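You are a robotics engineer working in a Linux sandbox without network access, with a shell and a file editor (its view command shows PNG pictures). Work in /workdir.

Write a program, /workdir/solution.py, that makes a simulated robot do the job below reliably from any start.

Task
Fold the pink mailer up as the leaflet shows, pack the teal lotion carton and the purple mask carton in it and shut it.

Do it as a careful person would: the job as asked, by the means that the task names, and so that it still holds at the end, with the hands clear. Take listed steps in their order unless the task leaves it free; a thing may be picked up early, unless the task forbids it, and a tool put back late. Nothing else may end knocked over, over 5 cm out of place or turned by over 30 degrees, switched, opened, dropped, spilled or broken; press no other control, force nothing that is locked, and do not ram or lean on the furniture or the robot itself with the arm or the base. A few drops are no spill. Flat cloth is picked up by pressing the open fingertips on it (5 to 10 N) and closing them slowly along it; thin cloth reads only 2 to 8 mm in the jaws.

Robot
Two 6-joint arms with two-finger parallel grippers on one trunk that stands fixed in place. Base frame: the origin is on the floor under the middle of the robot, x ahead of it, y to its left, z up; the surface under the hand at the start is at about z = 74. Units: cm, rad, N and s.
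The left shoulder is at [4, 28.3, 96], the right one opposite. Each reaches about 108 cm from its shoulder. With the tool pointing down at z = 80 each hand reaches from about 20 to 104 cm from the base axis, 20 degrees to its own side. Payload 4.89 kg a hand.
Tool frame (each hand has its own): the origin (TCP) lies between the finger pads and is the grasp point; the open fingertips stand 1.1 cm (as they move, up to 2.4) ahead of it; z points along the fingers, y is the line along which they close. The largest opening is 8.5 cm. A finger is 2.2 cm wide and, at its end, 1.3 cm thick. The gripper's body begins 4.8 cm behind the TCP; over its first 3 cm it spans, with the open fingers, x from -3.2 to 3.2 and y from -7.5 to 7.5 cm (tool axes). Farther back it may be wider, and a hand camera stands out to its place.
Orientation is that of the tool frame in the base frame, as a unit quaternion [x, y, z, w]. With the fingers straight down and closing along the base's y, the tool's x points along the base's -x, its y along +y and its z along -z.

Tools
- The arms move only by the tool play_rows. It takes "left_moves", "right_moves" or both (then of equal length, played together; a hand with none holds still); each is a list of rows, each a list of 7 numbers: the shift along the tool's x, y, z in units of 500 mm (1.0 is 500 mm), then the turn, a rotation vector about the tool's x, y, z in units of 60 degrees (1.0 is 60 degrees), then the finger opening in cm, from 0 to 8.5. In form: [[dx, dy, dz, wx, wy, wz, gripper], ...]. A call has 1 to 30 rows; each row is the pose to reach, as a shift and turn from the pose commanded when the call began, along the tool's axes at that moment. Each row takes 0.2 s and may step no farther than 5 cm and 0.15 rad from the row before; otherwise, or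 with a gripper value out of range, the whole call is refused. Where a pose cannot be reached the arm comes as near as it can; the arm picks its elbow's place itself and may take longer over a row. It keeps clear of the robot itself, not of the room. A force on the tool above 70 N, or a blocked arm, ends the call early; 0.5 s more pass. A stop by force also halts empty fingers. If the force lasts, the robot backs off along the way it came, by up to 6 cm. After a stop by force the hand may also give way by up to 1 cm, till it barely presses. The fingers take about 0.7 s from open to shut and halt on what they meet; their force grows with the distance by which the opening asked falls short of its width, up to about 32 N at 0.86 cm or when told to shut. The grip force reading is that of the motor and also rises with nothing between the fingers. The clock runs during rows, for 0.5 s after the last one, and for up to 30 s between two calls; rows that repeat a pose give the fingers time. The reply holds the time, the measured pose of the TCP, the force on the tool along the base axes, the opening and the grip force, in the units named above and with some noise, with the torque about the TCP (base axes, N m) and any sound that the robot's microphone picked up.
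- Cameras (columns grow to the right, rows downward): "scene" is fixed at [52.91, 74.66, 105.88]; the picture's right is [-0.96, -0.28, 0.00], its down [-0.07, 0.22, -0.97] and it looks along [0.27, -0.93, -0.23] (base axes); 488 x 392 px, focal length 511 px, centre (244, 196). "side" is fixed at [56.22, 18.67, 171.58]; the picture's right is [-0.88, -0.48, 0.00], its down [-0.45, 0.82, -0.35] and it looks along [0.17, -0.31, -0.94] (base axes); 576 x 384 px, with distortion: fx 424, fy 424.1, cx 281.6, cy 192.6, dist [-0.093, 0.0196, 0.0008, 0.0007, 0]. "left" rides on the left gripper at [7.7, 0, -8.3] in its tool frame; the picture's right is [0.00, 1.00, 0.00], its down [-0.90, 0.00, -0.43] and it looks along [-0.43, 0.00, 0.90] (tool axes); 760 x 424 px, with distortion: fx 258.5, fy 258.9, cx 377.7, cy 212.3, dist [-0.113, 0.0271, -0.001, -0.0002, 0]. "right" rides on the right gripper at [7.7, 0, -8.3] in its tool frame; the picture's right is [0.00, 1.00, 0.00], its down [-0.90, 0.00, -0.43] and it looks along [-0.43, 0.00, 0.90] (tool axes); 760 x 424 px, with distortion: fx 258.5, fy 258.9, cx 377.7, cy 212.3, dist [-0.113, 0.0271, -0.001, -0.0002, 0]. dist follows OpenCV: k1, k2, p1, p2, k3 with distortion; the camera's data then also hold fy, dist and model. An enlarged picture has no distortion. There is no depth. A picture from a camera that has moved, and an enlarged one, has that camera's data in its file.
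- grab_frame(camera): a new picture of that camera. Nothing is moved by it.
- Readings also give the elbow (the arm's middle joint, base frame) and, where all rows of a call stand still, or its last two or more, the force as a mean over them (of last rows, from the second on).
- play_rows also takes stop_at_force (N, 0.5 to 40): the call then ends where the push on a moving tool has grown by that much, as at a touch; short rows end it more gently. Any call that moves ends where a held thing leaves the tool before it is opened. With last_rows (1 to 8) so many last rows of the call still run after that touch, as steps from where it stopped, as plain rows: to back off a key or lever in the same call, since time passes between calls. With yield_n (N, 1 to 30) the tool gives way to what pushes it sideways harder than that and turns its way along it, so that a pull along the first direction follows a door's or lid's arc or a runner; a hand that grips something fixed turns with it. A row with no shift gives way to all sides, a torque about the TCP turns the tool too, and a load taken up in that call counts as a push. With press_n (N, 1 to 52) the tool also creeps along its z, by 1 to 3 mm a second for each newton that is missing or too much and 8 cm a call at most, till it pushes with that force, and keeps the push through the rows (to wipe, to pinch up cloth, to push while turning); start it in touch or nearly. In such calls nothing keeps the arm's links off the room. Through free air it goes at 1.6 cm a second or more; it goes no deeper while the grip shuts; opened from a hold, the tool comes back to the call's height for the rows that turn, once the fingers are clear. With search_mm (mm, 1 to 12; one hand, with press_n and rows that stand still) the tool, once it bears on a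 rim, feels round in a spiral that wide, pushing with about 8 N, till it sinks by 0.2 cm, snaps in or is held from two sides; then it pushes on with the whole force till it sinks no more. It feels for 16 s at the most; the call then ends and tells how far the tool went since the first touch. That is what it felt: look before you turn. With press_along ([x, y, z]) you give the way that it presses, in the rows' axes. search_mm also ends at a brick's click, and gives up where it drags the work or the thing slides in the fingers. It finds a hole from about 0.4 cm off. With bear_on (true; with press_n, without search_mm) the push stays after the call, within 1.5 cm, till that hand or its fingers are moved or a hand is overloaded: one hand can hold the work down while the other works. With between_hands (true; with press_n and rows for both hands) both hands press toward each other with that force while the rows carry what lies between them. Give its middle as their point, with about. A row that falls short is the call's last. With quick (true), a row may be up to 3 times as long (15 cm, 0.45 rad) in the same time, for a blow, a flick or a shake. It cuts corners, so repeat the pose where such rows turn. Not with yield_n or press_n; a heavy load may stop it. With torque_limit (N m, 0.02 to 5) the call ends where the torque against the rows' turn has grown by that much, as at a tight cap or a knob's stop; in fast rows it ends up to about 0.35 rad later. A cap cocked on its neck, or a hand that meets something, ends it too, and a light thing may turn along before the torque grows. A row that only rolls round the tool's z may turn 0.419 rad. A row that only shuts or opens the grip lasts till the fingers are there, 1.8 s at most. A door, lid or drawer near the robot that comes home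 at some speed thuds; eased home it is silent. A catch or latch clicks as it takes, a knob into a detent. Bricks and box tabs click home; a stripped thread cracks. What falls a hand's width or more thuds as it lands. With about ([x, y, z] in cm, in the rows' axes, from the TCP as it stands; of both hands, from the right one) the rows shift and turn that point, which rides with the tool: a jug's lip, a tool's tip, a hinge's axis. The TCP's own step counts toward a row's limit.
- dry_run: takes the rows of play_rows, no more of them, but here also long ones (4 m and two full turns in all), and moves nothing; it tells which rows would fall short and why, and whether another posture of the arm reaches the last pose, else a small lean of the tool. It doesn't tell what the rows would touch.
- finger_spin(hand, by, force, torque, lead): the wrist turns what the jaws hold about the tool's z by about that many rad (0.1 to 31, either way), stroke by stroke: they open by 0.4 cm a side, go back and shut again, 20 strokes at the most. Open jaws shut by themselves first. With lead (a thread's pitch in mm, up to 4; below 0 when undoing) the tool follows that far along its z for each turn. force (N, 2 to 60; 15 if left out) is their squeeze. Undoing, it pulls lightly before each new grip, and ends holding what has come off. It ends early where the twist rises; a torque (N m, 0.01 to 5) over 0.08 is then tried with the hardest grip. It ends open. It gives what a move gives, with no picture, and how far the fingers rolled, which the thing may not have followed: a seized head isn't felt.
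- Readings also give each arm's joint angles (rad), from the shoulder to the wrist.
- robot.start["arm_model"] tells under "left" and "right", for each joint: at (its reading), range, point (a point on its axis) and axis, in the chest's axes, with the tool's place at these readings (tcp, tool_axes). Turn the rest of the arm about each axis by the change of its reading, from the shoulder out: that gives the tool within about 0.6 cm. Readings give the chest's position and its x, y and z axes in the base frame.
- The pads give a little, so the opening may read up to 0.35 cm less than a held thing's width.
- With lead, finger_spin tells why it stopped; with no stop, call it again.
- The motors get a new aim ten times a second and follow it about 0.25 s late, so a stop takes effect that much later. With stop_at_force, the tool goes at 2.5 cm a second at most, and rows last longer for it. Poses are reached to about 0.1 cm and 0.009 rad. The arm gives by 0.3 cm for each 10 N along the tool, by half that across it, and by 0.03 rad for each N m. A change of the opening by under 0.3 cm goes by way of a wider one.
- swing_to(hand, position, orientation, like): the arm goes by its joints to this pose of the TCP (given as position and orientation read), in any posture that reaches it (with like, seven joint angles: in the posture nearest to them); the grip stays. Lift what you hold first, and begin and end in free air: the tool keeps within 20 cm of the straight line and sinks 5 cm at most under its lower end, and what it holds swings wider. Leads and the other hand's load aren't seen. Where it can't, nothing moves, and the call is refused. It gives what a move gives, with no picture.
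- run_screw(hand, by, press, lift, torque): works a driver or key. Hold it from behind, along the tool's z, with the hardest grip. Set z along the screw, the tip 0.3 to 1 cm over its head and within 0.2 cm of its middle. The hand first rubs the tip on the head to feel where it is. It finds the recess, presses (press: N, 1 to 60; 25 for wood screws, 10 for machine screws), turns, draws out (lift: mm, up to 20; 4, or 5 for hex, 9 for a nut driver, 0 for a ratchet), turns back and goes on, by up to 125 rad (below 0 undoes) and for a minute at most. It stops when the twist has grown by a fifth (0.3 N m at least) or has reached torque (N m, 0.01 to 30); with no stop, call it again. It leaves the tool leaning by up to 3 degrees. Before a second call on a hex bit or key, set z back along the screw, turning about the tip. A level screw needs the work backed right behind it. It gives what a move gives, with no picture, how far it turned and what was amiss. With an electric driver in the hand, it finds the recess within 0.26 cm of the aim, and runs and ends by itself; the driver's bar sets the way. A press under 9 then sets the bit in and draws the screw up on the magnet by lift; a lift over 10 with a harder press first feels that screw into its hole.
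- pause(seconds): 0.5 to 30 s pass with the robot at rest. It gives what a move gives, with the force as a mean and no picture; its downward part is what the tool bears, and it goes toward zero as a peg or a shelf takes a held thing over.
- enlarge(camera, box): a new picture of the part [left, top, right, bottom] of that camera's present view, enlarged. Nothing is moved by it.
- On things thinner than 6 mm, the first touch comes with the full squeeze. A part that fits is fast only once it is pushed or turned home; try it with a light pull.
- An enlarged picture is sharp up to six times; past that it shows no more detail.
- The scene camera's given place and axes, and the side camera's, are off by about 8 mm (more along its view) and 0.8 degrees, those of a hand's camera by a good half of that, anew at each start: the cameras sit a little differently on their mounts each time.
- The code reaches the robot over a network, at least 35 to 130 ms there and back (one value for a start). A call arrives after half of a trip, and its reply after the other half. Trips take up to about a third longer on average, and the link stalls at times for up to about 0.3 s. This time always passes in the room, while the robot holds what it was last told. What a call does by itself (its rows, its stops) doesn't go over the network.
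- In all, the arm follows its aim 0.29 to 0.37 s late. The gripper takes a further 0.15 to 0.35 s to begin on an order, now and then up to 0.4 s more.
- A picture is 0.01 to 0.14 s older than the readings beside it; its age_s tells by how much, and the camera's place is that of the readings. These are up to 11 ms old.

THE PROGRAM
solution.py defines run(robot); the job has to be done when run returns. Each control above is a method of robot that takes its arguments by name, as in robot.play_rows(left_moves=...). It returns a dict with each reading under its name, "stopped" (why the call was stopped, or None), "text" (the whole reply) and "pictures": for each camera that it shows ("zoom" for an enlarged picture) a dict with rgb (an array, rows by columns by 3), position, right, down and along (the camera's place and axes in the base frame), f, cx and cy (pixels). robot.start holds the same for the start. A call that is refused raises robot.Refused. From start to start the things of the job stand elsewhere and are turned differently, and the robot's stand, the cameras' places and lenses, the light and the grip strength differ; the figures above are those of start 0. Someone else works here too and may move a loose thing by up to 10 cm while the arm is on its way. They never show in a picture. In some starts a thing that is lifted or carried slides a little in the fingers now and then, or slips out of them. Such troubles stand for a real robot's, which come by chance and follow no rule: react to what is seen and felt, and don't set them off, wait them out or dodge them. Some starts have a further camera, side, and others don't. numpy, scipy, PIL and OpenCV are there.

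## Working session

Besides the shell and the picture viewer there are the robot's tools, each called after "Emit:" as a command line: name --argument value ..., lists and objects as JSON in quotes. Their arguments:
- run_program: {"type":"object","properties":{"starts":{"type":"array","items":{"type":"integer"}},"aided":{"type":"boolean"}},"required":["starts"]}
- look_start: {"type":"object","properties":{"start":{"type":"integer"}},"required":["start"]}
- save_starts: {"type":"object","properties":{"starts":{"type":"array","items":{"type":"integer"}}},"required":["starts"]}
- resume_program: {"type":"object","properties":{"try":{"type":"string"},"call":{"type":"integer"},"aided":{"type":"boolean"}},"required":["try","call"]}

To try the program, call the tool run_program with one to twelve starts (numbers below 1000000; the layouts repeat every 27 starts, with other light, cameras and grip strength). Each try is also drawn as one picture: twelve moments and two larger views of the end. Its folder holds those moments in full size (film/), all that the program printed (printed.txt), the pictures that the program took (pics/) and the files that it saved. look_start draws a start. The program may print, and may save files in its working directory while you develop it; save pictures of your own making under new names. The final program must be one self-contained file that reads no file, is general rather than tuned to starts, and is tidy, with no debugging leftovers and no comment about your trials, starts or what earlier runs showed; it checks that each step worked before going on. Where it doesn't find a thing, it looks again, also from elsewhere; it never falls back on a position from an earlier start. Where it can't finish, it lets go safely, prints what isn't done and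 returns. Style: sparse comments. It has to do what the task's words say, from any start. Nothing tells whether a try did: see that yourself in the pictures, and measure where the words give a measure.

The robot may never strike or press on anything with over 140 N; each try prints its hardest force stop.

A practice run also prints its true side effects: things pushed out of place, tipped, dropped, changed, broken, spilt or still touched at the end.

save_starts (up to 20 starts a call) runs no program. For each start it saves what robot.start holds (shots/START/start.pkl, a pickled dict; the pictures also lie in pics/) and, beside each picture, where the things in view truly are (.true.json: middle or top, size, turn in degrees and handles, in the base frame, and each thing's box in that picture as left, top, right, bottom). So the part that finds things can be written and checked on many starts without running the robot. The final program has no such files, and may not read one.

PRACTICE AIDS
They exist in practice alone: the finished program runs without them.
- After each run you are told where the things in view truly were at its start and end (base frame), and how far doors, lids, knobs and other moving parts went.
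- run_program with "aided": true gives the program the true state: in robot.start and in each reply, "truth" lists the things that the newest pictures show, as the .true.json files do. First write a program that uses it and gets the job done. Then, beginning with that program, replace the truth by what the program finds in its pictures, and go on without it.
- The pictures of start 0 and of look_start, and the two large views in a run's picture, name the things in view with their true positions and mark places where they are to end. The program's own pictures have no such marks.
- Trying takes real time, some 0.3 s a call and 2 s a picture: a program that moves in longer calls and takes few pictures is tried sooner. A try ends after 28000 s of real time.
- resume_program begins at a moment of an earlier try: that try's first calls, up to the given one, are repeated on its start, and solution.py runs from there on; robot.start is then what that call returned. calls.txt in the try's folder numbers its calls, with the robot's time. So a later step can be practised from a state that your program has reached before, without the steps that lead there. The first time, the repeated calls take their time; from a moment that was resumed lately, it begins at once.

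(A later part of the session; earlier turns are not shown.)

```bash
cd /workdir; cat dev/see.py; cat dev/dbg.py
```

```text
def mirrored(half):
    return half + [(-x, y) for x, y in half[::-1]]


def mailer_panels():
    """Name: (parent, point on the crease, way out from it, outline in the flat blank)."""
    panels = {
        'base': (None, None, None, mirrored([(8.82, -5.15), (8.82, 5.15)])),
        'front': ('base', (0, -5.15), (0, -1), mirrored([(8.6, -5.15), (8.6, -11.27), (1.2, -11.27), (.4, -10.4)])),
        'back': ('base', (0, 5.15), (0, 1), mirrored([(8.6, 5.15), (8.6, 11.3)])),
        'lid': ('back', (0, 11.24), (0, 1), mirrored([(7.8, 11.24), (7.8, 21.25)])),
        'flap': ('lid', (0, 21.2), (0, 1), mirrored([(7.35, 21.2), (7.3, 24.9), (7., 25.7), (6.4, 26.25), (5.5, 26.5)]))}
    ear = [(8.49, 5.5), (12.9, 5.5), (13.3, 5.9), (13.3, 9.5), (10.8, 10.9), (8.49, 11.1)]
    wing = [(7.7, 11.45), (9.1, 11.75), (10.4, 12.6), (11.7, 13.95), (12.95, 15.7), (12.95, 18.65), (7.7, 20.55)]
    for side, name in HAND.items():
        for part, parent, outline in (
                ('front ear', 'front', [(x, -y) for x, y in ear]), ('back ear', 'back', ear), ('wing', 'lid', wing),
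                ('outer', 'base', [(8.82, -5.27), (15, -5.27), (15, 5.27), (8.82, 5.27)]),
                ('top', name + ' outer', [(14.92, -4.92), (15.6, -4.92), (15.6, 4.92), (14.92, 4.92)]),
                ('inner', name + ' top', [(15.6, -4.92), (21.47, -4.62), (21.47, 4.62), (15.6, 4.92)])):
            panels[f'{name} {part}'] = parent, (side * outline[0][0], 0), (side, 0), [(side * x, y) for x, y in outline]
    return panels


PANELS = mailer_panels()


class Shape:
    """Flat faces whose place follows from a state: x, y, z, yaw, pitch, roll and crease angles."""

    def __init__(self, colour, thickness=0.):
        self.colour, self.thickness = colour, thickness
        faces = self.faces({})
        self.first = np.cumsum([0] + [len(f) for f in faces[:-1]])
        marks = [(k, first + i, first + (i + 1) % len(face), t)
                 for k, (face, first) in enumerate(zip(faces, self.first)) for i in range(len(face))
                 for t in np.linspace(0, 1, int(np.linalg.norm(face[(i + 1) % len(face)] - face[i]) / .45) + 1, endpoint=False)]
        self.face, self.start, self.end, self.part = (np.array(column) for column in zip(*marks))

    def corners(self, state):
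        R = rz(state['yaw']) @ rotv(np.radians([state.get('roll', 0), state.get('pitch', 0), 0]))
        return np.vstack(self.faces(state)) @ R.T + vec(state['x'], state['y'], state['z'])

    def rim(self, state):
        corners = self.corners(state)
        return corners[self.start] + self.part[:, None] * (corners[self.end] - corners[self.start])

    def skin(self, state, view):
        """Shift from each rim point to the surface that the camera sees, and the rim's direction."""
        corners = self.corners(state)
        a, b, c = (corners[self.first + i] for i in range(3))
        normals = np.cross(b - a, c - a)
        normals *= (np.sign(((view.position - a) * normals).sum(1)) / np.linalg.norm(normals, axis=1))[:, None]
        return normals[self.face] * self.thickness / 2, corners[self.end] - corners[self.start]

    def silhouette(self, pixels, size, scale=1):
        mask = np.zeros([n * scale for n in size], np.uint8)
        fixed = np.round(((np.clip(pixels, -999, 1999) + .5) * scale - .5) * 8).astype(np.int32)
        for k in range(len(self.first)):
            cv2.fillPoly(mask, [fixed[self.face == k]], 1, shift=3)
        return mask


class Mailer(Shape):
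    def frames(self, state):
        frames = {}
        for name, (parent, point, way, _) in PANELS.items():
            R, t = frames[parent] if parent else (np.eye(3), UP * CARD / 2)
            if state.get(name):
                fold, pivot = rotv(vec(way[1], -way[0], 0) * np.radians(state[name])), vec(*point, 0)
                R, t = R @ fold, R @ (pivot - fold @ pivot) + t
            frames[name] = R, t
        return frames

    def faces(self, state):
        return [np.array(PANELS[name][3]) @ R[:, :2].T + t for name, (R, t) in self.frames(state).items()]

    def point(self, state, panel, x, y):
        """Where a point of the flat blank has gone."""
        R, t = self.frames(state)[panel]
        return place_of(state).at(*(R @ vec(x, y, 0) + t))


class Carton(Shape):
    def __init__(self, name, colour, lean, *size):
        self.name, self.lean, self.size, self.width = name, lean, vec(*size), size[1]
        super().__init__(colour)

    def faces(self, state):
        ring = np.array([(1, 1, 0), (-1, 1, 0), (-1, -1, 0), (1, -1, 0)]) * self.size / 2
        low, high = ring, ring + UP * self.size[2]
        return [high] + [np.array([low[i - 1], low[i], high[i], high[i - 1]]) for i in range(4)]


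class Leaflet(Shape):
    """The three largest drawings on the sloping board; its origin is the middle of the lower edge."""
    width, depth, slope = 42, 18, 61
    drawings = ([(4.3, 1), (15.7, 1), (15.7, 7.8), (4.3, 7.8)],
                [(-15.3, 6.4), (-12.3, 8.5), (-5.2, 5.8), (-5.2, 3.2), (-8.1, 1.1), (-15.3, 3.8)],
                [(.2, 14.6), (2.8, 16.7), (9.2, 14.5), (9.2, 12.2), (6.6, 10.2), (.2, 12.6)])

    def faces(self, state):
        return [np.array(outline) @ [[1, 0, 0], [0, cos(self.slope), sin(self.slope)]] + .4 * UP for outline in self.drawings]


MAILER, LEAFLET = Mailer('pink', CARD), Leaflet('pink')
TEAL = Carton('teal lotion carton', 'teal', 10, 9, 5, 1.8)
PURPLE = Carton('purple mask carton', 'purple', 0, 11, 3.4, 1.9)


def place_of(state):
    return Place([state['x'], state['y'], state['z']], state['yaw'])


def state_of(place):
    return dict(zip('xyz', map(float, place.origin)), yaw=place.yaw)


def ramp(x, low, high):
    return np.clip((x - low) / (high - low), 0, 1).astype(np.float32)


def sample(image, pixels, outside=0.):
    flat = pixels.reshape(-1, pixels.shape[-2], 2).astype(np.float32)
    return np.vstack([cv2.remap(image, rows, None, cv2.INTER_LINEAR, borderValue=outside)
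                      for rows in np.array_split(flat, len(flat) // 30000 + 1)]).reshape(pixels.shape[:-1])


class Camera:
    def __init__(self):
        self.mount, self.white = np.zeros(6), None


class View:
    def __init__(self, picture, camera):
        self.camera, self.position = camera, vec(*picture['position'])
        self.axes = np.array([picture['right'], picture['down'], picture['along']], float).T
        self.lens = picture['f'], picture.get('fy', picture['f']), picture['cx'], picture['cy'], *picture.get('dist', [0] * 5)
        rgb = cv2.GaussianBlur(picture['rgb'].astype(np.float32), (0, 0), .6)
        if camera.white is None:
            tint = np.log((rgb + 8) / (rgb[..., 1:2] + 8))
            grey = (np.abs(tint).max(2) < .22) & (rgb[..., 1] > np.median(rgb[..., 1]))
            camera.white = np.median(rgb[grey], axis=0)
        r, g, b = cv2.split(rgb / camera.white)
        self.light, self.red, self.blue = (r + g + b) / 3, np.log((r + .05) / (g + .05)), np.log((b + .05) / (g + .05))
        dark = cv2.morphologyEx((np.maximum(np.maximum(r, g), b) < .3).astype(np.uint8), cv2.MORPH_OPEN, np.ones((7, 7)))
        dark &= (np.abs(self.red) < .3) & (np.abs(self.blue) < .3)
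        self.hidden = cv2.dilate(cv2.morphologyEx(dark, cv2.MORPH_CLOSE, np.ones((15, 15))), np.ones((5, 5))).astype(np.float32)
        self.colours = {
            'pink': (ramp(self.red, .1, .2) * ramp(self.red, .95, .8) * ramp(self.blue, .34, .24), r - g),
            'teal': (ramp(self.red, -.25, -.55) * ramp(np.abs(self.blue), .4, .3), (g - r) / (self.light + .6)),
            'purple': (ramp(self.blue - .3 * np.abs(self.red), .12, .3) * ramp(self.red, -.05, .05), (b - g) / (self.light + .6))}

    def project(self, points):
        fx, fy, cx, cy, k1, k2, p1, p2, k3 = self.lens
        mount = self.camera.mount
        axes, origin = self.axes @ rotv(mount[3:]), self.position + self.axes @ mount[:3]
        x, y, z = np.moveaxis((points - origin.astype(points.dtype)) @ axes.astype(points.dtype), -1, 0)
        z = np.maximum(z, .35 * np.hypot(x, y) + 1e-3)
        x, y = x / z, y / z
        r = x * x + y * y
        k = 1 + r * (k1 + r * (k2 + r * k3)) + 2 * (p1 * y + p2 * x)
        return np.stack([fx * (x * k + p2 * r) + cx, fy * (y * k + p1 * r) + cy], -1)

    def votes(self, colour):
        return (2 * self.colours[colour][0] - 1) * (1 - self.hidden)


def border(shape, state, view):
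    """Rim points on the outline of the shape in this view, with their pixels and outward normals."""
    skin, along = shape.skin(state, view)
    rim = shape.rim(state) + skin
    pixels = view.project(rim)
    normals = (view.project(rim + .01 * along) - pixels) @ [[0, 1], [-1, 0]]
    normals /= np.linalg.norm(normals, axis=1)[:, None] + 1e-9
    mask = shape.silhouette(pixels, view.hidden.shape, 3)

    def covered(by):
        return sample(mask, (pixels + by * normals)[None] * 3 + 1, 1)[0] > 0

    normals[covered(.9)] *= -1
    keep = np.flatnonzero(covered(-2.5) & ~covered(.9) & ~covered(3.5) & (shape.part > 0))
    return keep, skin[keep], pixels[keep], normals[keep]


def edges(shape, state, view, reach):
    """Where the colour really ends, along the normals of the shape's outline."""
    keep, skin, pixels, normals = border(shape, state, view)
    if not len(keep):
        return keep, skin, pixels, normals, 0
    steps = np.arange(-reach - 3, reach + 3.1, .5)
    zoom = np.maximum(1, 28 / np.linalg.norm(shape.rim(state)[keep] - view.position, axis=1))[:, None]
    lines = pixels[:, None] + steps[:, None] * (normals * zoom)[:, None]
    member, level = (sample(image, lines) for image in view.colours[shape.colour])
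    hidden = sample(view.hidden, lines, 1)
    fall = level[:, 4:-8] - level[:, 8:-4]
    fits = (member[:, 1:-11] > .5) & (member[:, 11:-1] < .5) & (hidden[:, 1:-11] + hidden[:, 11:-1] == 0)
    best = np.argmax(fall * fits * (1 - .5 * np.abs(steps[6:-6]) / reach), axis=1)
    near = np.abs(np.arange(fall.shape[1]) - best[:, None]) <= 3
    weights = np.maximum(fall - .4 * (fall * near).max(1)[:, None], 0) * near + 1e-9
    found = pixels + normals * zoom * (weights @ steps[6:-6] / weights.sum(1))[:, None]
    good = fits[np.arange(len(best)), best]
    return keep[good], skin[good], found[good], (normals / zoom)[good], (hidden[:, np.abs(steps) < 3].max(1) == 0).sum()


def fit(shape, views, guess, spread, calibrate=False, reaches=(12, 8, 6, 4, 3, 3)):
    """Refine the entries of the state named in spread; also gives the share of the outline that matches."""
    names, cameras = list(spread), list({id(v.camera): v.camera for v in views}.values()) if calibrate else []
    sigma = np.r_[[spread[n] for n in names], np.tile([.5, .5, .5, .01, .01, .01], len(cameras))]
    prior = np.r_[[guess.get(n, 0) for n in names], np.zeros(6 * len(cameras))]
    now = np.zeros(len(sigma))

    def state_at(scaled):
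        values = prior + scaled * sigma
        for camera, mount in zip(cameras, values[len(names):].reshape(-1, 6)):
            camera.mount = mount
        return {**guess, **dict(zip(names, map(float, values)))}

    def misses(scaled):
        rim = shape.rim(state_at(scaled))
        return np.concatenate([((view.project(rim[keep] + skin) - found) * normals).sum(1)
                               for view, (keep, skin, found, normals, _) in zip(views, seen)])

    for reach in reaches:
        seen = [edges(shape, state_at(now), view, reach) for view in views]
        miss = misses(now)
        slopes = np.column_stack([(misses(now + 1e-3 * e) - miss) / 1e-3 for e in np.eye(len(now))])
        step = np.zeros(len(now))
        for _ in range(4):
            weights = .2 / (1 + ((miss + slopes @ step) / (reach / 5)) ** 2)
            step = -np.linalg.solve(slopes.T * weights @ slopes + np.eye(len(now)), slopes.T @ (weights * miss) + now)
        now += step
    matched = (np.abs(misses(now)) < 1.5).sum()
    return state_at(now), matched / max(sum(s[-1] for s in seen), 40)


def search(shape, views, state, xs, ys, yaws):
    """Coarse place of a shape: its colour just inside the outline and none just outside."""
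    grid = np.stack(np.meshgrid(xs, ys, 0.), -1).reshape(-1, 1, 3).astype(np.float32)
    score, local = np.zeros((len(yaws), len(grid))), {**state, 'x': 0, 'y': 0, 'yaw': 0}
    rim = shape.rim(local)
    for view in views:
        keep, _, pixels, normals = border(shape, state, view)
        pick = slice(None, None, len(keep) // 70 + 1)
        keep, normals, placed = keep[pick], normals[pick], shape.rim(state)[keep[pick]]
        ray = placed - view.position
        ray /= np.linalg.norm(ray, axis=1)[:, None]
        out = normals @ view.axes[:, :2].T
        out -= ray * (out[:, 2] / np.minimum(ray[:, 2], -.3))[:, None]
        out = 1.2 * out / np.linalg.norm(out, axis=1)[:, None] @ rz(state['yaw'])
        points, signs = np.vstack([rim[keep] - out, rim[keep] + out]), np.repeat([1., -1.], len(keep))
        votes = cv2.GaussianBlur(view.votes(shape.colour), (0, 0), 2)
        for k, yaw in enumerate(yaws if len(keep) else ()):
            score[k] += sample(votes, view.project(grid + (points @ rz(yaw).T).astype(np.float32))) @ signs / len(signs)
    k, i = np.unravel_index(score.argmax(), score.shape)
    return {**state, 'x': float(grid[i, 0, 0]), 'y': float(grid[i, 0, 1]), 'yaw': float(yaws[k])}


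def agreement(shape, views, state):
    """Area in square cm by which the shape's colour outweighs other colours within its outline."""
    rim, total = shape.rim(state), 0.
    for view in views:
        mask = shape.silhouette(view.project(rim), view.hidden.shape)
        total += view.votes(shape.colour)[mask > 0].sum() * (np.linalg.norm(rim.mean(0) - view.position) / view.lens[0]) ** 2
    return total


def table_edge(views, top):
    """The table's near edge: a step in colour that runs across the robot's front in every view."""
    xs = np.arange(40, 85, .1)
    grid = np.stack(np.meshgrid(xs, np.arange(-45, 45, .5), top), -1)[:, :, 0]
    score = np.zeros(len(xs) - 8)
    for view in views:
        pixels = view.project(grid)
        masked = sample(np.maximum(view.hidden, view.colours['pink'][0]), pixels, 1) > .3
        planes = np.stack([sample(p, pixels) for p in (np.log(view.light + .05), 2 * view.red, 2 * view.blue)], -1)
        steps = np.ma.array(np.linalg.norm(planes[:, 8:] - planes[:, :-8], axis=2), mask=masked[:, 8:] | masked[:, :-8])
        score += np.log(np.where(steps.count(0) > 50, np.ma.median(steps, 0).filled(0), 0) + .03)
    score = np.maximum(score - np.median(score), 0)
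    near = np.abs(xs[4:-4] - xs[4:-4][score.argmax()]) < .9
    weights = np.maximum(score - .6 * score.max(), 0) * near
    return float(xs[4:-4] @ weights / weights.sum()) if score.max() > .5 * len(views) else None


class Plan:
    """Map of the table in half-centimetre cells."""
    grid = np.stack(np.meshgrid(np.arange(40, 115, .5), np.arange(-75, 75, .5)), -1)
    x, y = grid[..., 0], grid[..., 1]

    @classmethod
    def cells(cls, points):
        return (points[..., :2] - cls.grid[0, 0]) * 2

    @classmethod
    def cover(cls, shape, state):
        return shape.silhouette(cls.cells(shape.rim(state)), cls.x.shape) > 0

    @classmethod
    def local(cls, place):
        return np.moveaxis((cls.grid - place.origin[:2]) @ place.axes[:2, :2], -1, 0)

    @staticmethod
    def distance(mask):
        return cv2.distanceTransform((~mask).astype(np.uint8), cv2.DIST_L2, 5) / 2

    @classmethod
    def clutter(cls, views, top, known):
        """Cells that no view shows as bare table, apart from the known things."""
        bare = cls.distance(known) < 2
        for view in views:
            plain = (np.abs(view.red) < .16) & (np.abs(view.blue) < .16) & (view.light > .5)
            bare |= sample(plain.astype(np.float32), view.project(np.dstack([cls.grid, 0 * cls.x + top]))) > .5
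        return cv2.morphologyEx((~bare).astype(np.uint8), cv2.MORPH_OPEN, np.ones((3, 3))) > 0


# ---- debug layer
import sys as _sys, pickle as _pickle, time as _time
np.set_printoptions(precision=2, suppress=True, linewidth=170)
_LOG=open('log.txt','w',buffering=1); _T={}; _CALLS=[0]
_SH={'front wall':'F','back wall':'B','lid':'L','tuck flap':'T','right front ear':'rfe','left front ear':'lfe','right back ear':'rbe','left back ear':'lbe','right outer wall':'ro','left outer wall':'lo','right wall top':'rt','left wall top':'lt','right inner wall':'ri','left inner wall':'li','left lid wing':'lw','right lid wing':'rw'}
_ME={'front':'F','back':'B','lid':'L','flap':'T','right front ear':'rfe','left front ear':'lfe','right back ear':'rbe','left back ear':'lbe','right outer':'ro','left outer':'lo','right top':'rt','left top':'lt','right inner':'ri','left inner':'li','left wing':'lw','right wing':'rw'}
def _log(*a): print(*a,file=_LOG)
def _truth(r):
    t=r.get('truth') or []
    if isinstance(t,dict): t=t.get('things',t)
    return {x['name'].replace('pink mailer ',''):x for x in t}
def _tstr(T):
    m=T.get('pink mailer')
    return (f"{m['centre']} {m['yaw']:.0f} t{m['tilt']:.0f} " if m else '')+' '.join(f"{s}={T[k]['now']:.0f}" for k,s in _SH.items() if k in T and abs(T[k]['now'])>.9)
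def _cstr(T): return ' '.join(f"{k[:4]}{v['centre']}{v['yaw']:.0f}t{v['tilt']:.0f}" for k,v in T.items() if 'carton' in k)
def _where():
    f=_sys._getframe(2)
    while f and not isinstance(f.f_locals.get('self'),Job): f=f.f_back
    return f'{f.f_code.co_name}:{f.f_lineno}' if f else '?'
class _Spy:
    def __init__(s,r): s._r=r; s.start=r.start; s.Refused=r.Refused
    def __getattr__(s,n):
        def call(**k):
            if _CALLS[0]>MAXCALLS: raise SystemExit('call limit')
            _CALLS[0]+=1; r=getattr(s._r,n)(**k); T=_truth(r)
            if n=='grab_frame': _T.update(T)
            elif n=='dry_run': _log(f'#{_CALLS[0]} dry',_where(),*k,r['text'][:110].replace('\n',' '))
            elif n!='enlarge':
                w=_where(); f=' '.join(f"{h[0]}F{np.round(r.get(h+'_mean force',r[h+'_ft_force']),0)}g{r[h+'_opening']:.2f}" for h in HANDS)
                z=' '.join(f"{h[0]}{np.round(r[h+'_position'],1)}" for h in HANDS if h+'_moves' in k)
                _log(f"#{_CALLS[0]} t{r['time']:.0f} {w} {z} {f} | {_tstr(T)}",_cstr(T) if w[:3] in('pic','par','put') else '',r.get('heard') or '',('STOP '+r['stopped'][:90]) if r['stopped'] else '',*[x[:60] for x in r if 'reach' in x])
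            return r
        return call
_fit=fit; _Q=[]
def fit(shape,views,guess,spread,*a,**k):
    st,q=_fit(shape,views,guess,spread,*a,**k); _Q.append(round(float(q),2)); return st,q
def _mstr(m): return f"[{m['x']:.2f} {m['y']:.2f}] {wrap(m['yaw']):.1f} "+' '.join(f"{s}={m[k]:.0f}" for k,s in _ME.items() if abs(m.get(k,0))>.9)
def _wrap(name,after):
    old=getattr(Job,name)
    def new(self,*a,**k):
        _Q.clear(); t=_time.time(); r=old(self,*a,**k); after(self,r,a,_time.time()-t); return r
    setattr(Job,name,new)
def _m(self,r,a,dt):
    _log(f'  SEE {r} n{len(a[0])} q{_Q} {dt:.1f}s',_mstr(self.mailer),'\n   TRUE',_tstr(_T))
def _c(self,r,a,dt):
    c=self.cartons[a[0]]; t=_T.get(a[0].name,{})
    _log(f"  SEE {a[0].colour} {r} q{_Q} [{c['x']:.2f} {c['y']:.2f}] {c['yaw']:.1f} TRUE",t.get('centre'),t.get('yaw'))
_wrap('see_leaflet',lambda s,r,a,dt:_log('  LEAF',r,_Q,s.leaflet and _mstr(s.leaflet),s.catch() and np.round(s.catch(),1))); _wrap('see_mailer',_m); _wrap('see_carton',_c)
_wrap('survey',lambda s,r,a,dt:_log('  SURVEY',_Q,_mstr(s.mailer),'edge',round(s.edge,2),'centre',s.spot.origin[1],*[c.mount for c in s.cameras.values()]))
_print=print; _NP=[0]
def print(*a,**k):
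    _print(*a,**k)
    if 'file' not in k: _print('PRINT',*a,file=_LOG)
def _save(job,k):
    d={n:v for n,v in job.__dict__.items() if n in('top','mailer','edge','clutter','leaflet','home')}
    d['cams']={h:(c.mount,c.white) for h,c in job.cameras.items()}; d['cartons']={c.colour:v for c,v in job.cartons.items()}
    d['spot']=job.spot and (job.spot.origin,job.reversed.origin); _pickle.dump(d,open(f'job{k}.pkl','wb'))
_run=run
def run(robot):
    steps=Job.steps
    def some(job):
        if RESUME:
            d=_pickle.loads(RESUME); cams=d.pop('cams'); job.__dict__.update(d)
            for h,(m,w) in cams.items(): job.cameras[h].mount,job.cameras[h].white=m,w
            job.cartons={c:d['cartons'][c.colour] for c in (TEAL,PURPLE) if c.colour in d['cartons']}
            job.spot,job.reversed=Place(d['spot'][0],-90),Place(d['spot'][1],90); job.locate()
        for k,(what,step) in enumerate(steps(job)):
            if FIRST<=k<=LAST:
                _save(job,k); _log(f'=== step {k} {what} after call {_CALLS[0]}'); yield what,step
        _save(job,LAST+1)
    Job.steps=some
    _run(_Spy(robot))
```

```bash
cd /workdir; ls runs | tail -14; for s in 5 12; do sed -n '/=== step 11/,$p' runs/044_start$s/log.txt | sed -E 's/ (r|l)(fe|be|o|t|i)=[-0-9]+//g' | cut -c1-230 | head -24; done
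```

```text
041_start5
041_start9
042_start5
043_start5
044_start0
044_start12
044_start13
044_start17
044_start21
044_start22
044_start4
044_start5
044_start9
045_start9
=== step 11 shut the lid after call 254
#255 t597 hold_top:1015 l[60.8  8.2 82.2] lF[-0.  0. -0.]g5.07 rF[0. 0. 0.]g0.01 | [62.6, -1.8, 74.1] -86 t0 F=91 B=83 L=-2 lw=96 rw=97   
#256 t599 hold_top:1016 l[60.9  8.2 82.1] lF[-2.  0. 17.]g5.18 rF[-0.  0.  0.]g0.01 | [62.6, -1.8, 74.1] -86 t0 F=91 B=83 L=-2 lw=96 rw=97   
  SEE True n1 q[1.01] 0.3s [62.71 -1.67] -86.1 F=89 B=82 T=-1 lw=96 rw=97 
   TRUE [62.6, -1.8, 74.1] -86 t0 F=91 B=83 L=-2 lw=96 rw=97
#258 t604 fold_flap:1215 r[68.  -2.9 93.4] lF[-1.  1. 20.]g5.18 rF[ 1. -0.  1.]g7.04 | [62.6, -1.8, 74.1] -86 t0 F=91 B=83 L=-2 lw=96 rw=97   
#259 t606 pinch:995 r[68.  -2.9 93.4] lF[-1.  0. 19.]g5.18 rF[ 0. -0.  0.]g0.27 | [62.6, -1.8, 74.2] -86 t0 F=91 B=87 L=4 lw=96 rw=97   
#260 t612 fold_flap:1218 r[64.1 -3.2 89.9] lF[-0.  0.  3.]g5.04 rF[-0. -2.  1.]g0.27 | [62.6, -1.8, 74.2] -86 t0 F=91 B=87 L=8 T=90 lw=96 rw=97   STOP stopped in row 25 (right hand): the arm was blocked (forearm on something outsi
PRINT shut the lid: a move was stopped: stopped in row 25 (right hand): the arm was blocked (forearm on something outside); the commanded pose is now the measured one
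#261 t614 retreat:688 r[64.  -3.2 89.9] lF[-1.  1.  3.]g5.04 rF[0. 0. 1.]g2.52 | [62.6, -1.8, 74.1] -86 t0 F=91 B=88 L=8 T=76 lw=96 rw=97   
#262 t616 retreat:690 r[57.2 -3.6 99.9] lF[-1.  1.  3.]g5.04 rF[0. 0. 0.]g2.51 | [62.6, -1.8, 74.1] -86 t0 F=91 B=91 L=-1 T=45 lw=96 rw=97   
#263 t618 retreat:688 l[60.9  8.2 82. ] lF[-0. -0.  1.]g6.04 rF[-0.  0.  0.]g2.51 | [62.6, -1.8, 74.1] -86 t0 F=91 B=91 L=-1 T=45 lw=96 rw=97   
#264 t621 retreat:690 l[60.8 10.4 99.9] lF[-0.  0.  0.]g6.04 rF[ 0.  0. -0.]g2.51 | [62.6, -1.8, 74.1] -86 t0 F=91 L=-1 T=45 lw=96 rw=97   
#265 t626 stand_by:679 l[52.5 23.9 98.1] r[ 52.5 -28.   98.1] lF[ 0.  0. -0.]g0.00 rF[-0. -0. -0.]g0.03 | [62.6, -1.8, 74.1] -86 t0 T=45 lw=96 rw=97   
  SEE True n2 q[0.71, 0.69, 0.6, 1.0, 1.0, 0.79] 1.5s [62.77 -1.75] -86.1 F=89 B=91 T=45 lw=95 rw=97 
   TRUE [62.6, -1.8, 74.1] -86 t0 F=91 B=83 L=-2 T=45 lw=96 rw=97
#268 t632 hold_top:1015 l[60.9  8.2 82.9] lF[-0.  0. -0.]g4.99 rF[-0. -0.  0.]g0.03 | [62.6, -1.8, 74.1] -86 t0 F=91 B=91 L=-1 T=45 lw=96 rw=97   
#269 t634 hold_top:1016 l[61.   8.2 82.1] lF[-2.  0. 14.]g5.16 rF[-0.  0.  0.]g0.03 | [62.6, -1.8, 74.1] -86 t0 F=91 B=91 L=-1 T=45 lw=96 rw=97   
  SEE True n1 q[1.0] 0.2s [62.76 -1.70] -86.3 F=89 B=91 T=45 lw=95 rw=97 
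   TRUE [62.6, -1.8, 74.1] -86 t0 F=91 B=91 L=-1 T=45 lw=96 rw=97
#271 t639 fold_flap:1215 r[68.1 -2.8 94.1] lF[-2.  1. 21.]g5.16 rF[0. 1. 0.]g7.04 | [62.6, -1.8, 74.1] -86 t0 F=91 B=91 L=4 T=51 lw=96 rw=97   
#272 t641 pinch:995 r[68.1 -2.8 94. ] lF[-2.  0. 20.]g5.16 rF[0. 0. 0.]g0.01 | [62.6, -1.8, 74.1] -86 t0 F=91 B=91 L=2 T=45 lw=96 rw=97   
PRINT shut the lid: the card is not between the fingers
#273 t643 retreat:690 r[ 68.2  -2.8 101. ] lF[-1.  1. 19.]g5.16 rF[ 0.  0. -0.]g0.01 | [62.6, -1.8, 74.1] -86 t0 F=91 B=91 L=2 T=45 lw=96 rw=97   
=== step 11 shut the lid after call 282
#283 t630 hold_top:1015 l[76.1  8.  82.3] lF[-0. -1. -0.]g5.04 rF[-0.  0.  0.]g0.01 | [77.8, -2.0, 74.1] -86 t0 F=91 B=83 L=-2 lw=95 rw=94   
#284 t632 hold_top:1016 l[76.1  8.  82.1] lF[-1.  0. 16.]g5.20 rF[-0. -0.  0.]g0.01 | [77.8, -2.0, 74.1] -86 t0 F=91 B=83 L=-2 lw=95 rw=94   
  SEE True n1 q[0.98] 0.3s [77.86 -1.94] -86.4 F=89 B=82 T=-1 lw=96 rw=94 
   TRUE [77.8, -2.0, 74.1] -86 t0 F=91 B=83 L=-2 lw=95 rw=94
#286 t638 fold_flap:1215 r[83.1 -3.  93.3] lF[-2.  0. 20.]g5.20 rF[-0.  1.  0.]g7.02 | [77.8, -2.1, 74.1] -86 t0 F=91 B=83 L=-2 lw=95 rw=94   
#287 t640 pinch:995 r[83.1 -3.1 93.3] lF[-1.  1. 20.]g5.20 rF[0. 0. 0.]g0.29 | [77.8, -2.1, 74.2] -86 t0 F=91 B=87 L=5 T=-2 lw=95 rw=94   
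#288 t645 fold_flap:1218 r[79.2 -3.3 89.8] lF[-2. -0. 20.]g5.20 rF[-0. -2. 10.]g0.31 | [77.9, -2.0, 74.1] -86 t0 F=91 B=87 L=9 T=90 lw=95 rw=94   
#289 t654 fold_flap:1219  lF[-1.  0. 20.]g5.20 rF[-1. -1. 11.]g0.31 | [77.9, -2.0, 74.1] -86 t0 F=91 B=87 L=9 T=90 lw=95 rw=94   
#290 t657 fold_flap:1220 r[79.9 -3.2 91.9] lF[-0. -0. 20.]g5.20 rF[ 1. -0.  5.]g0.26 | [77.9, -2.0, 74.1] -86 t0 F=91 B=88 L=7 T=52 lw=95 rw=94   
#291 t659 let_go:1024 r[80.  -3.3 92. ] lF[-1.  0. 20.]g5.20 rF[0. 0. 0.]g5.03 | [77.9, -2.0, 74.1] -86 t0 F=91 B=88 L=1 T=52 lw=95 rw=94   
#292 t660 let_go:1025 r[72.5 -3.7 96.7] lF[-1.  1. 18.]g5.20 rF[ 0. -1.  0.]g5.03 | [77.9, -2.0, 74.1] -86 t0 F=91 B=88 L=1 T=52 lw=95 rw=94   
#293 t664 shut_lid:1237 r[80.3 -1.8 97.9] lF[-2. -0. 19.]g5.20 rF[-0.  0.  1.]g8.50 | [77.9, -2.0, 74.1] -86 t0 F=91 B=88 L=1 T=52 lw=95 rw=94    right hand out of reach, approached as far as the arm can
PRINT shut the lid: a move was stopped: out of reach
#294 t665 retreat:690 r[80.3 -1.8 98.7] lF[-1.  0. 20.]g5.20 rF[0. 0. 0.]g8.50 | [77.9, -2.0, 74.1] -86 t0 F=91 B=88 L=1 T=52 lw=95 rw=94    right hand out of reach, approached as far as the arm can
#295 t671 retreat:688 l[76.2  8.  81.7] lF[-0.  1. 13.]g6.39 rF[-0. -0.  0.]g8.50 | [77.9, -2.0, 74.1] -86 t0 F=91 B=88 L=1 T=52 lw=95 rw=94   
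#296 t672 retreat:690 l[76.1  8.7 82.8] lF[0. 1. 1.]g6.20 rF[ 1. -1. -1.]g8.50 | [77.9, -2.0, 74.1] -86 t0 F=91 B=88 L=1 T=52 lw=95 rw=94   STOP stopped in row 3 (left hand): the held thing left the tool; the commanded pose is now
#297 t675 retreat:690 l[ 76.   10.2 100.1] lF[0. 0. 0.]g6.20 rF[-1. -0. -0.]g8.50 | [77.9, -2.0, 74.1] -86 t0 F=91 B=88 L=1 T=52 lw=95 rw=94   
#298 t679 stand_by:679 l[67.2 23.9 98.2] r[ 67.2 -28.   98.2] lF[-0.  0. -0.]g0.00 rF[-1. -0.  0.]g0.02 | [77.9, -2.0, 74.1] -86 t0 T=52 lw=95 rw=94   
  SEE True n2 q[0.72, 0.74, 0.6, 0.99, 0.99, 0.8] 1.6s [77.93 -2.00] -86.3 F=89 B=88 T=54 lw=96 rw=94 
   TRUE [77.9, -2.0, 74.1] -86 t0 F=91 B=83 L=-2 T=52 lw=95 rw=94
#301 t685 hold_top:1015 l[76.1  7.9 83.1] lF[-1.  0.  0.]g4.99 rF[0. 0. 0.]g0.02 | [77.9, -2.0, 74.1] -86 t0 F=91 B=88 L=1 T=52 lw=95 rw=94   
#302 t687 hold_top:1016 l[76.2  7.9 82.1] lF[-2.  0. 13.]g5.18 rF[0. 0. 0.]g0.02 | [77.9, -2.0, 74.1] -86 t0 F=91 B=88 L=1 T=52 lw=95 rw=94   
  SEE True n1 q[1.0] 0.3s [77.98 -1.92] -86.6 F=89 B=88 L=1 T=53 lw=95 rw=94 
```

```bash
cd /workdir; cat dev/kin.py; cat dev/x2.py; cat dev/x1.py; cat t9.py; cat runs/030*/printed.txt | tail -30 | cut -c1-220
```

```text
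class Arm:
    def __init__(s,model,chest=(0,0,96)):
        k=[0,1,3,4,5,6]
        s.at=np.array(model['at'])[k]; s.lim=np.array(model['range'])[k]
        s.pt=np.array(model['point'])[k]+chest; s.ax=np.array([unit(a) for a in np.array(model['axis'])[k]])
        s.tcp=np.array(model['tcp'])+chest; u,_,v=np.linalg.svd(np.array(model['tool_axes']).T); s.R=u@v
    def fk(s,q):
        R=np.eye(3); t=np.zeros(3); P=[]; A=[]
        for i in range(6):
            P.append(R@s.pt[i]+t); A.append(R@s.ax[i])
            Ri=cv2.Rodrigues(s.ax[i]*(q[i]-s.at[i]))[0]
            t=R@(s.pt[i]-Ri@s.pt[i])+t; R=R@Ri
        return R@s.tcp+t,R@s.R,np.array(P),np.array(A)
    def ik(s,p,R,q,n=60):
        q=np.array(q,float)
        for _ in range(n):
            p0,R0,P,A=s.fk(q)
            e=np.r_[p-p0,30*cv2.Rodrigues(R@R0.T)[0].ravel()]
            if np.linalg.norm(e)<.02: break
            J=np.vstack([np.cross(A,p0-P).T,30*A.T])
            d=np.linalg.solve(J.T@J+1.*np.eye(6),J.T@e)
            q=np.clip(q+d*min(1,.3/np.abs(d).max()),s.lim[:,0],s.lim[:,1])
        return q,np.linalg.norm(e)

def run(robot):
    job=Job(robot); a=job.arms
    def dry(h,*way):
        rows=a.rows({h:way},60,.8)[h]
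        return robot.dry_run(**{h+'_moves':[as_row(a.aim[h],r) for r in rows]})['text'].replace('\n',' ')[:420]
    job.spot=Place([60.6,7,74]); job.stand_by()
    f=Place([62.4,8,74],-90,1)
    p=lambda x,y,z,l=20,r=90: tip(f.at(x,y,z),f.tool(-90,l,r),3.4)
    a.go('right',p(17,-1,12))
    _print(dry('right',p(8,-1,8.3),p(4,-1,8.3),p(2,-1,8.3),p(0,-1,8.3)))
    _print(dry('right',p(8,-1,8.3),p(4,-1,8.3),p(2,-1,8.3),p(0,-1,8.3,10)))
    _print(dry('right',p(0,-1,8.3,20,0)))
    _print(a.move({'right':[p(0,-1,8.3)]}),a.last['text'][:900])

_fb=Job.free_blank
def _fb2(self):
    c=self.catch(); _fb(self)
    if c: raise SystemExit('freed')
Job.free_blank=_fb2
exec(open('vt.py').read())
import pickle
L=pickle.load(open('leaflets.pkl','rb')); ims=[]
def px(p): return (int(200-p[1]*3.4), int(290-(p[0]-40)*3.4))
for s in (0,4,6,13,14,17,18,21,22,23):
    T=things(s); m=T['pink mailer']; st=dict(x=m['centre'][0],y=m['centre'][1],z=74,yaw=m['yaw']); e,o=layout(s)
    im=np.full((300,400,3),255,np.uint8); cv2.line(im,px((e,-60)),px((e,60)),(0,0,0))
    c=MAILER.corners(st)
    for k,f in enumerate(MAILER.first):
        n=MAILER.first[k+1] if k+1<len(MAILER.first) else len(c)
        cv2.polylines(im,[np.array([px(p) for p in c[f:n]])],True,(220,60,120))
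    b=place_of(L[s]); cv2.polylines(im,[np.array([px(b.at(*p,0)) for p in ((-21,0),(21,0),(21,14),(-21,14))])],True,(0,0,200))
    for ca,col in ((TEAL,(0,150,150)),(PURPLE,(120,0,200))):
        t=T[ca.name]; cv2.fillPoly(im,[np.array([px(p) for p in ca.corners(dict(x=t['centre'][0],y=t['centre'][1],z=74,yaw=t['yaw']))[:4]])],col)
    cv2.circle(im,px((e+12.3,o-53)),22,(90,90,90)); cv2.circle(im,px((e+20,o+47)),12,(90,90,90))
    cv2.putText(im,f"{s} e{e} over{e-c[:,0].min():.1f} L{L[s]['x']:.0f} {L[s]['yaw']:.0f}",(5,15),0,.5,(0,0,0)); ims.append(im)
tile(ims,4)
t348 wing 116 [62.1, -3.9, 74.1] -88 t0 F=91 rw=119 lfe=90 li=98 lo=90 lt=82 rt=84 lbe=90 L=2 ri=95 ro=90 lF[-4.8  1.9 14.9]g0.33 rF[ 0.  -1.2 -0.1]g0.00
t350 wing 148 [62.1, -3.9, 74.1] -88 t0 F=91 rw=152 lfe=90 li=98 L=-2 lo=90 lt=82 rt=84 lbe=90 ri=95 B=91 lF[-1.3  0.7 13.3]g0.30 rF[ 0.  -0.9  0.3]g0.00
t352 wing 180 [62.1, -3.8, 74.1] -88 t0 F=91 rw=168 L=-4 lfe=90 li=98 lo=90 lt=82 lbe=89 rt=84 B=85 rbe=89 lF[ 0.   1.  14.4]g0.30 rF[-0.7  0.3  0.6]g0.00
t356 wing held [62.2, -3.9, 74.1] -88 t0 F=91 rw=165 lfe=90 L=-4 li=98 lo=90 lt=82 rt=84 lbe=89 B=84 rbe=89 lF[-1.1  0.5 13.3]g0.30 rF[-0.6 -0.1  0.1]g0.00
t361 wing free [62.2, -3.9, 74.1] -88 t0 F=91 lfe=90 li=98 lo=90 lt=82 lbe=89 B=84 rfe=90 ri=95 rw=95 rt=84 ro=90 lF[ 0.9 -1.6 11.5]g0.30 rF[ 0.4 -0.7 -0.2]g0.00
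pinch 0.28
t376 held [62.0, -3.9, 74.1] -88 t0 F=91 rfe=90 ri=95 rt=84 ro=90 rbe=89 B=84 rw=95 lfe=90 li=98 lt=82 lo=90 lF[0.1 0.1 0. ]g0.00 rF[-3.3 -0.2 12.1]g0.28
t383 wing 21 [62.0, -3.8, 74.1] -88 t0 F=91 lw=11 rfe=90 ri=95 rt=84 ro=90 rbe=90 lt=82 rw=95 B=91 lbe=90 lo=90 lF[1.1 1.2 1. ]g0.00 rF[-4.3 -1.6 14.1]g0.29
t385 wing 53 [62.0, -3.8, 74.1] -88 t0 lw=45 F=91 rfe=90 ri=95 rt=84 ro=90 lt=82 rbe=90 rw=95 lo=90 li=98 lbe=90 lF[ 2.   1.6 -1.5]g0.00 rF[-4.  -1.7 14.5]g0.29
t387 wing 85 [62.0, -3.8, 74.1] -88 t0 lw=84 F=91 rfe=90 ri=95 lt=82 rt=84 ro=90 rbe=90 li=98 lo=90 rw=95 lbe=90 lF[ 1.   1.8 -0.7]g0.00 rF[-3.3 -1.2 15.1]g0.29
t389 wing 116 [62.0, -3.9, 74.1] -88 t0 lw=119 F=91 rfe=90 ri=95 lt=82 rt=84 ro=90 rbe=90 L=2 li=98 lo=90 lfe=90 lF[-0.1  1.7  0.3]g0.00 rF[-2.1 -0.3 14.1]g0.29
t391 wing 148 [62.1, -3.9, 74.1] -88 t0 lw=153 F=91 rfe=90 L=-2 ri=95 rt=84 ro=90 lt=82 rbe=90 li=98 lo=90 lF[-1.1  0.6  0.1]g0.00 rF[-2.1  0.7 15.4]g0.29
t394 wing 180 [62.1, -3.9, 74.1] -88 t0 lw=168 F=91 L=-4 rfe=90 ri=95 rt=84 ro=90 lt=82 rbe=89 B=83 lbe=89 lF[-0.7 -0.2  1.9]g0.00 rF[-1.4 -1.1 12.8]g0.29
t398 wing held [62.1, -3.9, 74.1] -88 t0 lw=167 F=91 L=-4 rfe=90 ri=95 rt=84 ro=90 lt=82 rbe=89 B=83 lbe=89 lF[-0.7  0.   0.3]g0.00 rF[-2.2 -0.2 14.2]g0.29
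t403 wing free [62.1, -3.9, 74.1] -88 t0 F=91 rfe=90 ri=95 rt=84 ro=90 rbe=89 B=83 rw=95 lfe=90 li=98 lw=98 lt=82 lF[-0.5 -0.1 -1.1]g0.00 rF[ 0.2 -2.1 12.6]g0.29
t416 top held [62.1, -3.9, 74.2] -88 t0 lt=82 lo=90 li=98 lfe=90 lbe=89 lw=98 F=91 B=83 L=-2 rt=84 rw=95 lF[-1.   0.4 17.1]g5.16 rF[ 0.   0.  -0.1]g0.02
flap pinch 0.3
t426 flap [62.1, -3.9, 74.1] -88 t0 T=27 lt=82 lo=90 li=98 lfe=90 lw=98 lbe=89 L=6 rw=95 F=91 B=87 rt=84 lF[-1.2  0.7 20.2]g5.16 rF[-1.2 -2.6  4.9]g0.30
t429 flap [62.1, -3.9, 74.1] -88 t0 T=58 lt=82 lo=90 li=98 lw=98 lfe=90 lbe=89 L=8 rw=95 F=91 B=87 rt=84 lF[-1.2 -0.9 19.2]g5.16 rF[-0.9 -1.2  9.3]g0.30
t431 flap [62.1, -3.9, 74.1] -88 t0 T=91 lt=82 lo=90 li=98 lw=98 lfe=90 L=9 lbe=89 rw=95 F=91 rt=84 B=87 lF[ 0.3  0.9 19.5]g5.16 rF[-2.8 -2.7 19. ]g0.30
t440 flap held [62.1, -3.8, 74.1] -88 t0 T=91 lt=82 lo=90 li=98 lfe=90 lw=98 L=9 lbe=89 rw=95 F=91 rt=84 B=87 lF[-0.4  0.5 19. ]g5.16 rF[-1.7 -1.7 18. ]g0.30
t446 flap free [62.1, -3.8, 74.2] -88 t0 lt=82 lo=90 li=98 lfe=90 lw=98 lbe=90 T=52 F=91 L=1 B=88 rw=95 rt=84 lF[-0.7  0.5 18.2]g5.16 rF[-0.5  0.7  0. ]g5.00
t453 lid 50 [62.1, -3.9, 74.1] -88 t0 T=52 lt=82 lw=98 lo=90 li=98 lfe=90 L=50 lbe=90 F=91 rw=95 rt=84 B=91 lF[-0.8  0.1 19. ]g5.16 rF[2.  1.4 1.7]g8.55
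t458 flap 75 [62.1, -3.9, 74.1] -88 t0 lt=82 lw=97 T=79 L=52 lo=90 li=98 lfe=90 lbe=90 rw=95 F=91 rt=84 B=91 lF[ 0.6  0.3 19.1]g5.16 rF[-2.5 -0.6  2.5]g4.84
t460 flap 110 [62.1, -3.9, 74.1] -88 t0 lt=82 T=113 lw=97 L=56 lo=90 li=98 lfe=90 lbe=90 F=91 rw=95 rt=84 B=90 lF[ 0.2  0.3 19.1]g5.16 rF[-3.5  0.9  3.4]g3.72
t462 entered [62.1, -3.9, 74.1] -88 t0 T=109 lt=82 lw=97 L=66 lo=90 li=98 lfe=90 F=91 lbe=90 rw=95 rt=84 rfe=90 lF[-0.7 -0.4 19.1]g5.16 rF[-3.4 -2.2  3.3]g3.74
t467 shut [62.1, -3.9, 74.1] -88 t0 lt=82 F=83 T=88 lo=90 lw=97 li=98 lfe=90 lbe=90 L=91 rfe=89 rw=95 rt=84 lF[ 0.1  0.6 19. ]g5.16 rF[-0.8 -1.5  6.5]g8.53
t477 shut held [62.1, -3.9, 74.1] -88 t0 lt=82 F=83 T=88 lo=90 lw=97 li=98 lfe=90 lbe=90 L=91 rfe=89 rw=95 rt=84 lF[-0.3  0.8 19. ]g5.16 rF[ 0.3 -1.4  7.1]g8.53
t480 lid free [62.1, -3.9, 74.1] -88 t0 lt=82 lo=90 lw=97 li=98 lfe=90 lbe=90 L=91 T=88 F=83 B=91 rt=84 rfe=89 lF[ 0.8  1.3 19.1]g5.16 rF[ 0.   0.5 -0.2]g8.51
t498 end [62.1, -3.9, 74.1] -88 t0 rt=84 lt=82 rfe=89 lfe=89 ro=90 lo=90 ri=95 rw=95 li=98 lw=97 rbe=90 lbe=90 
```

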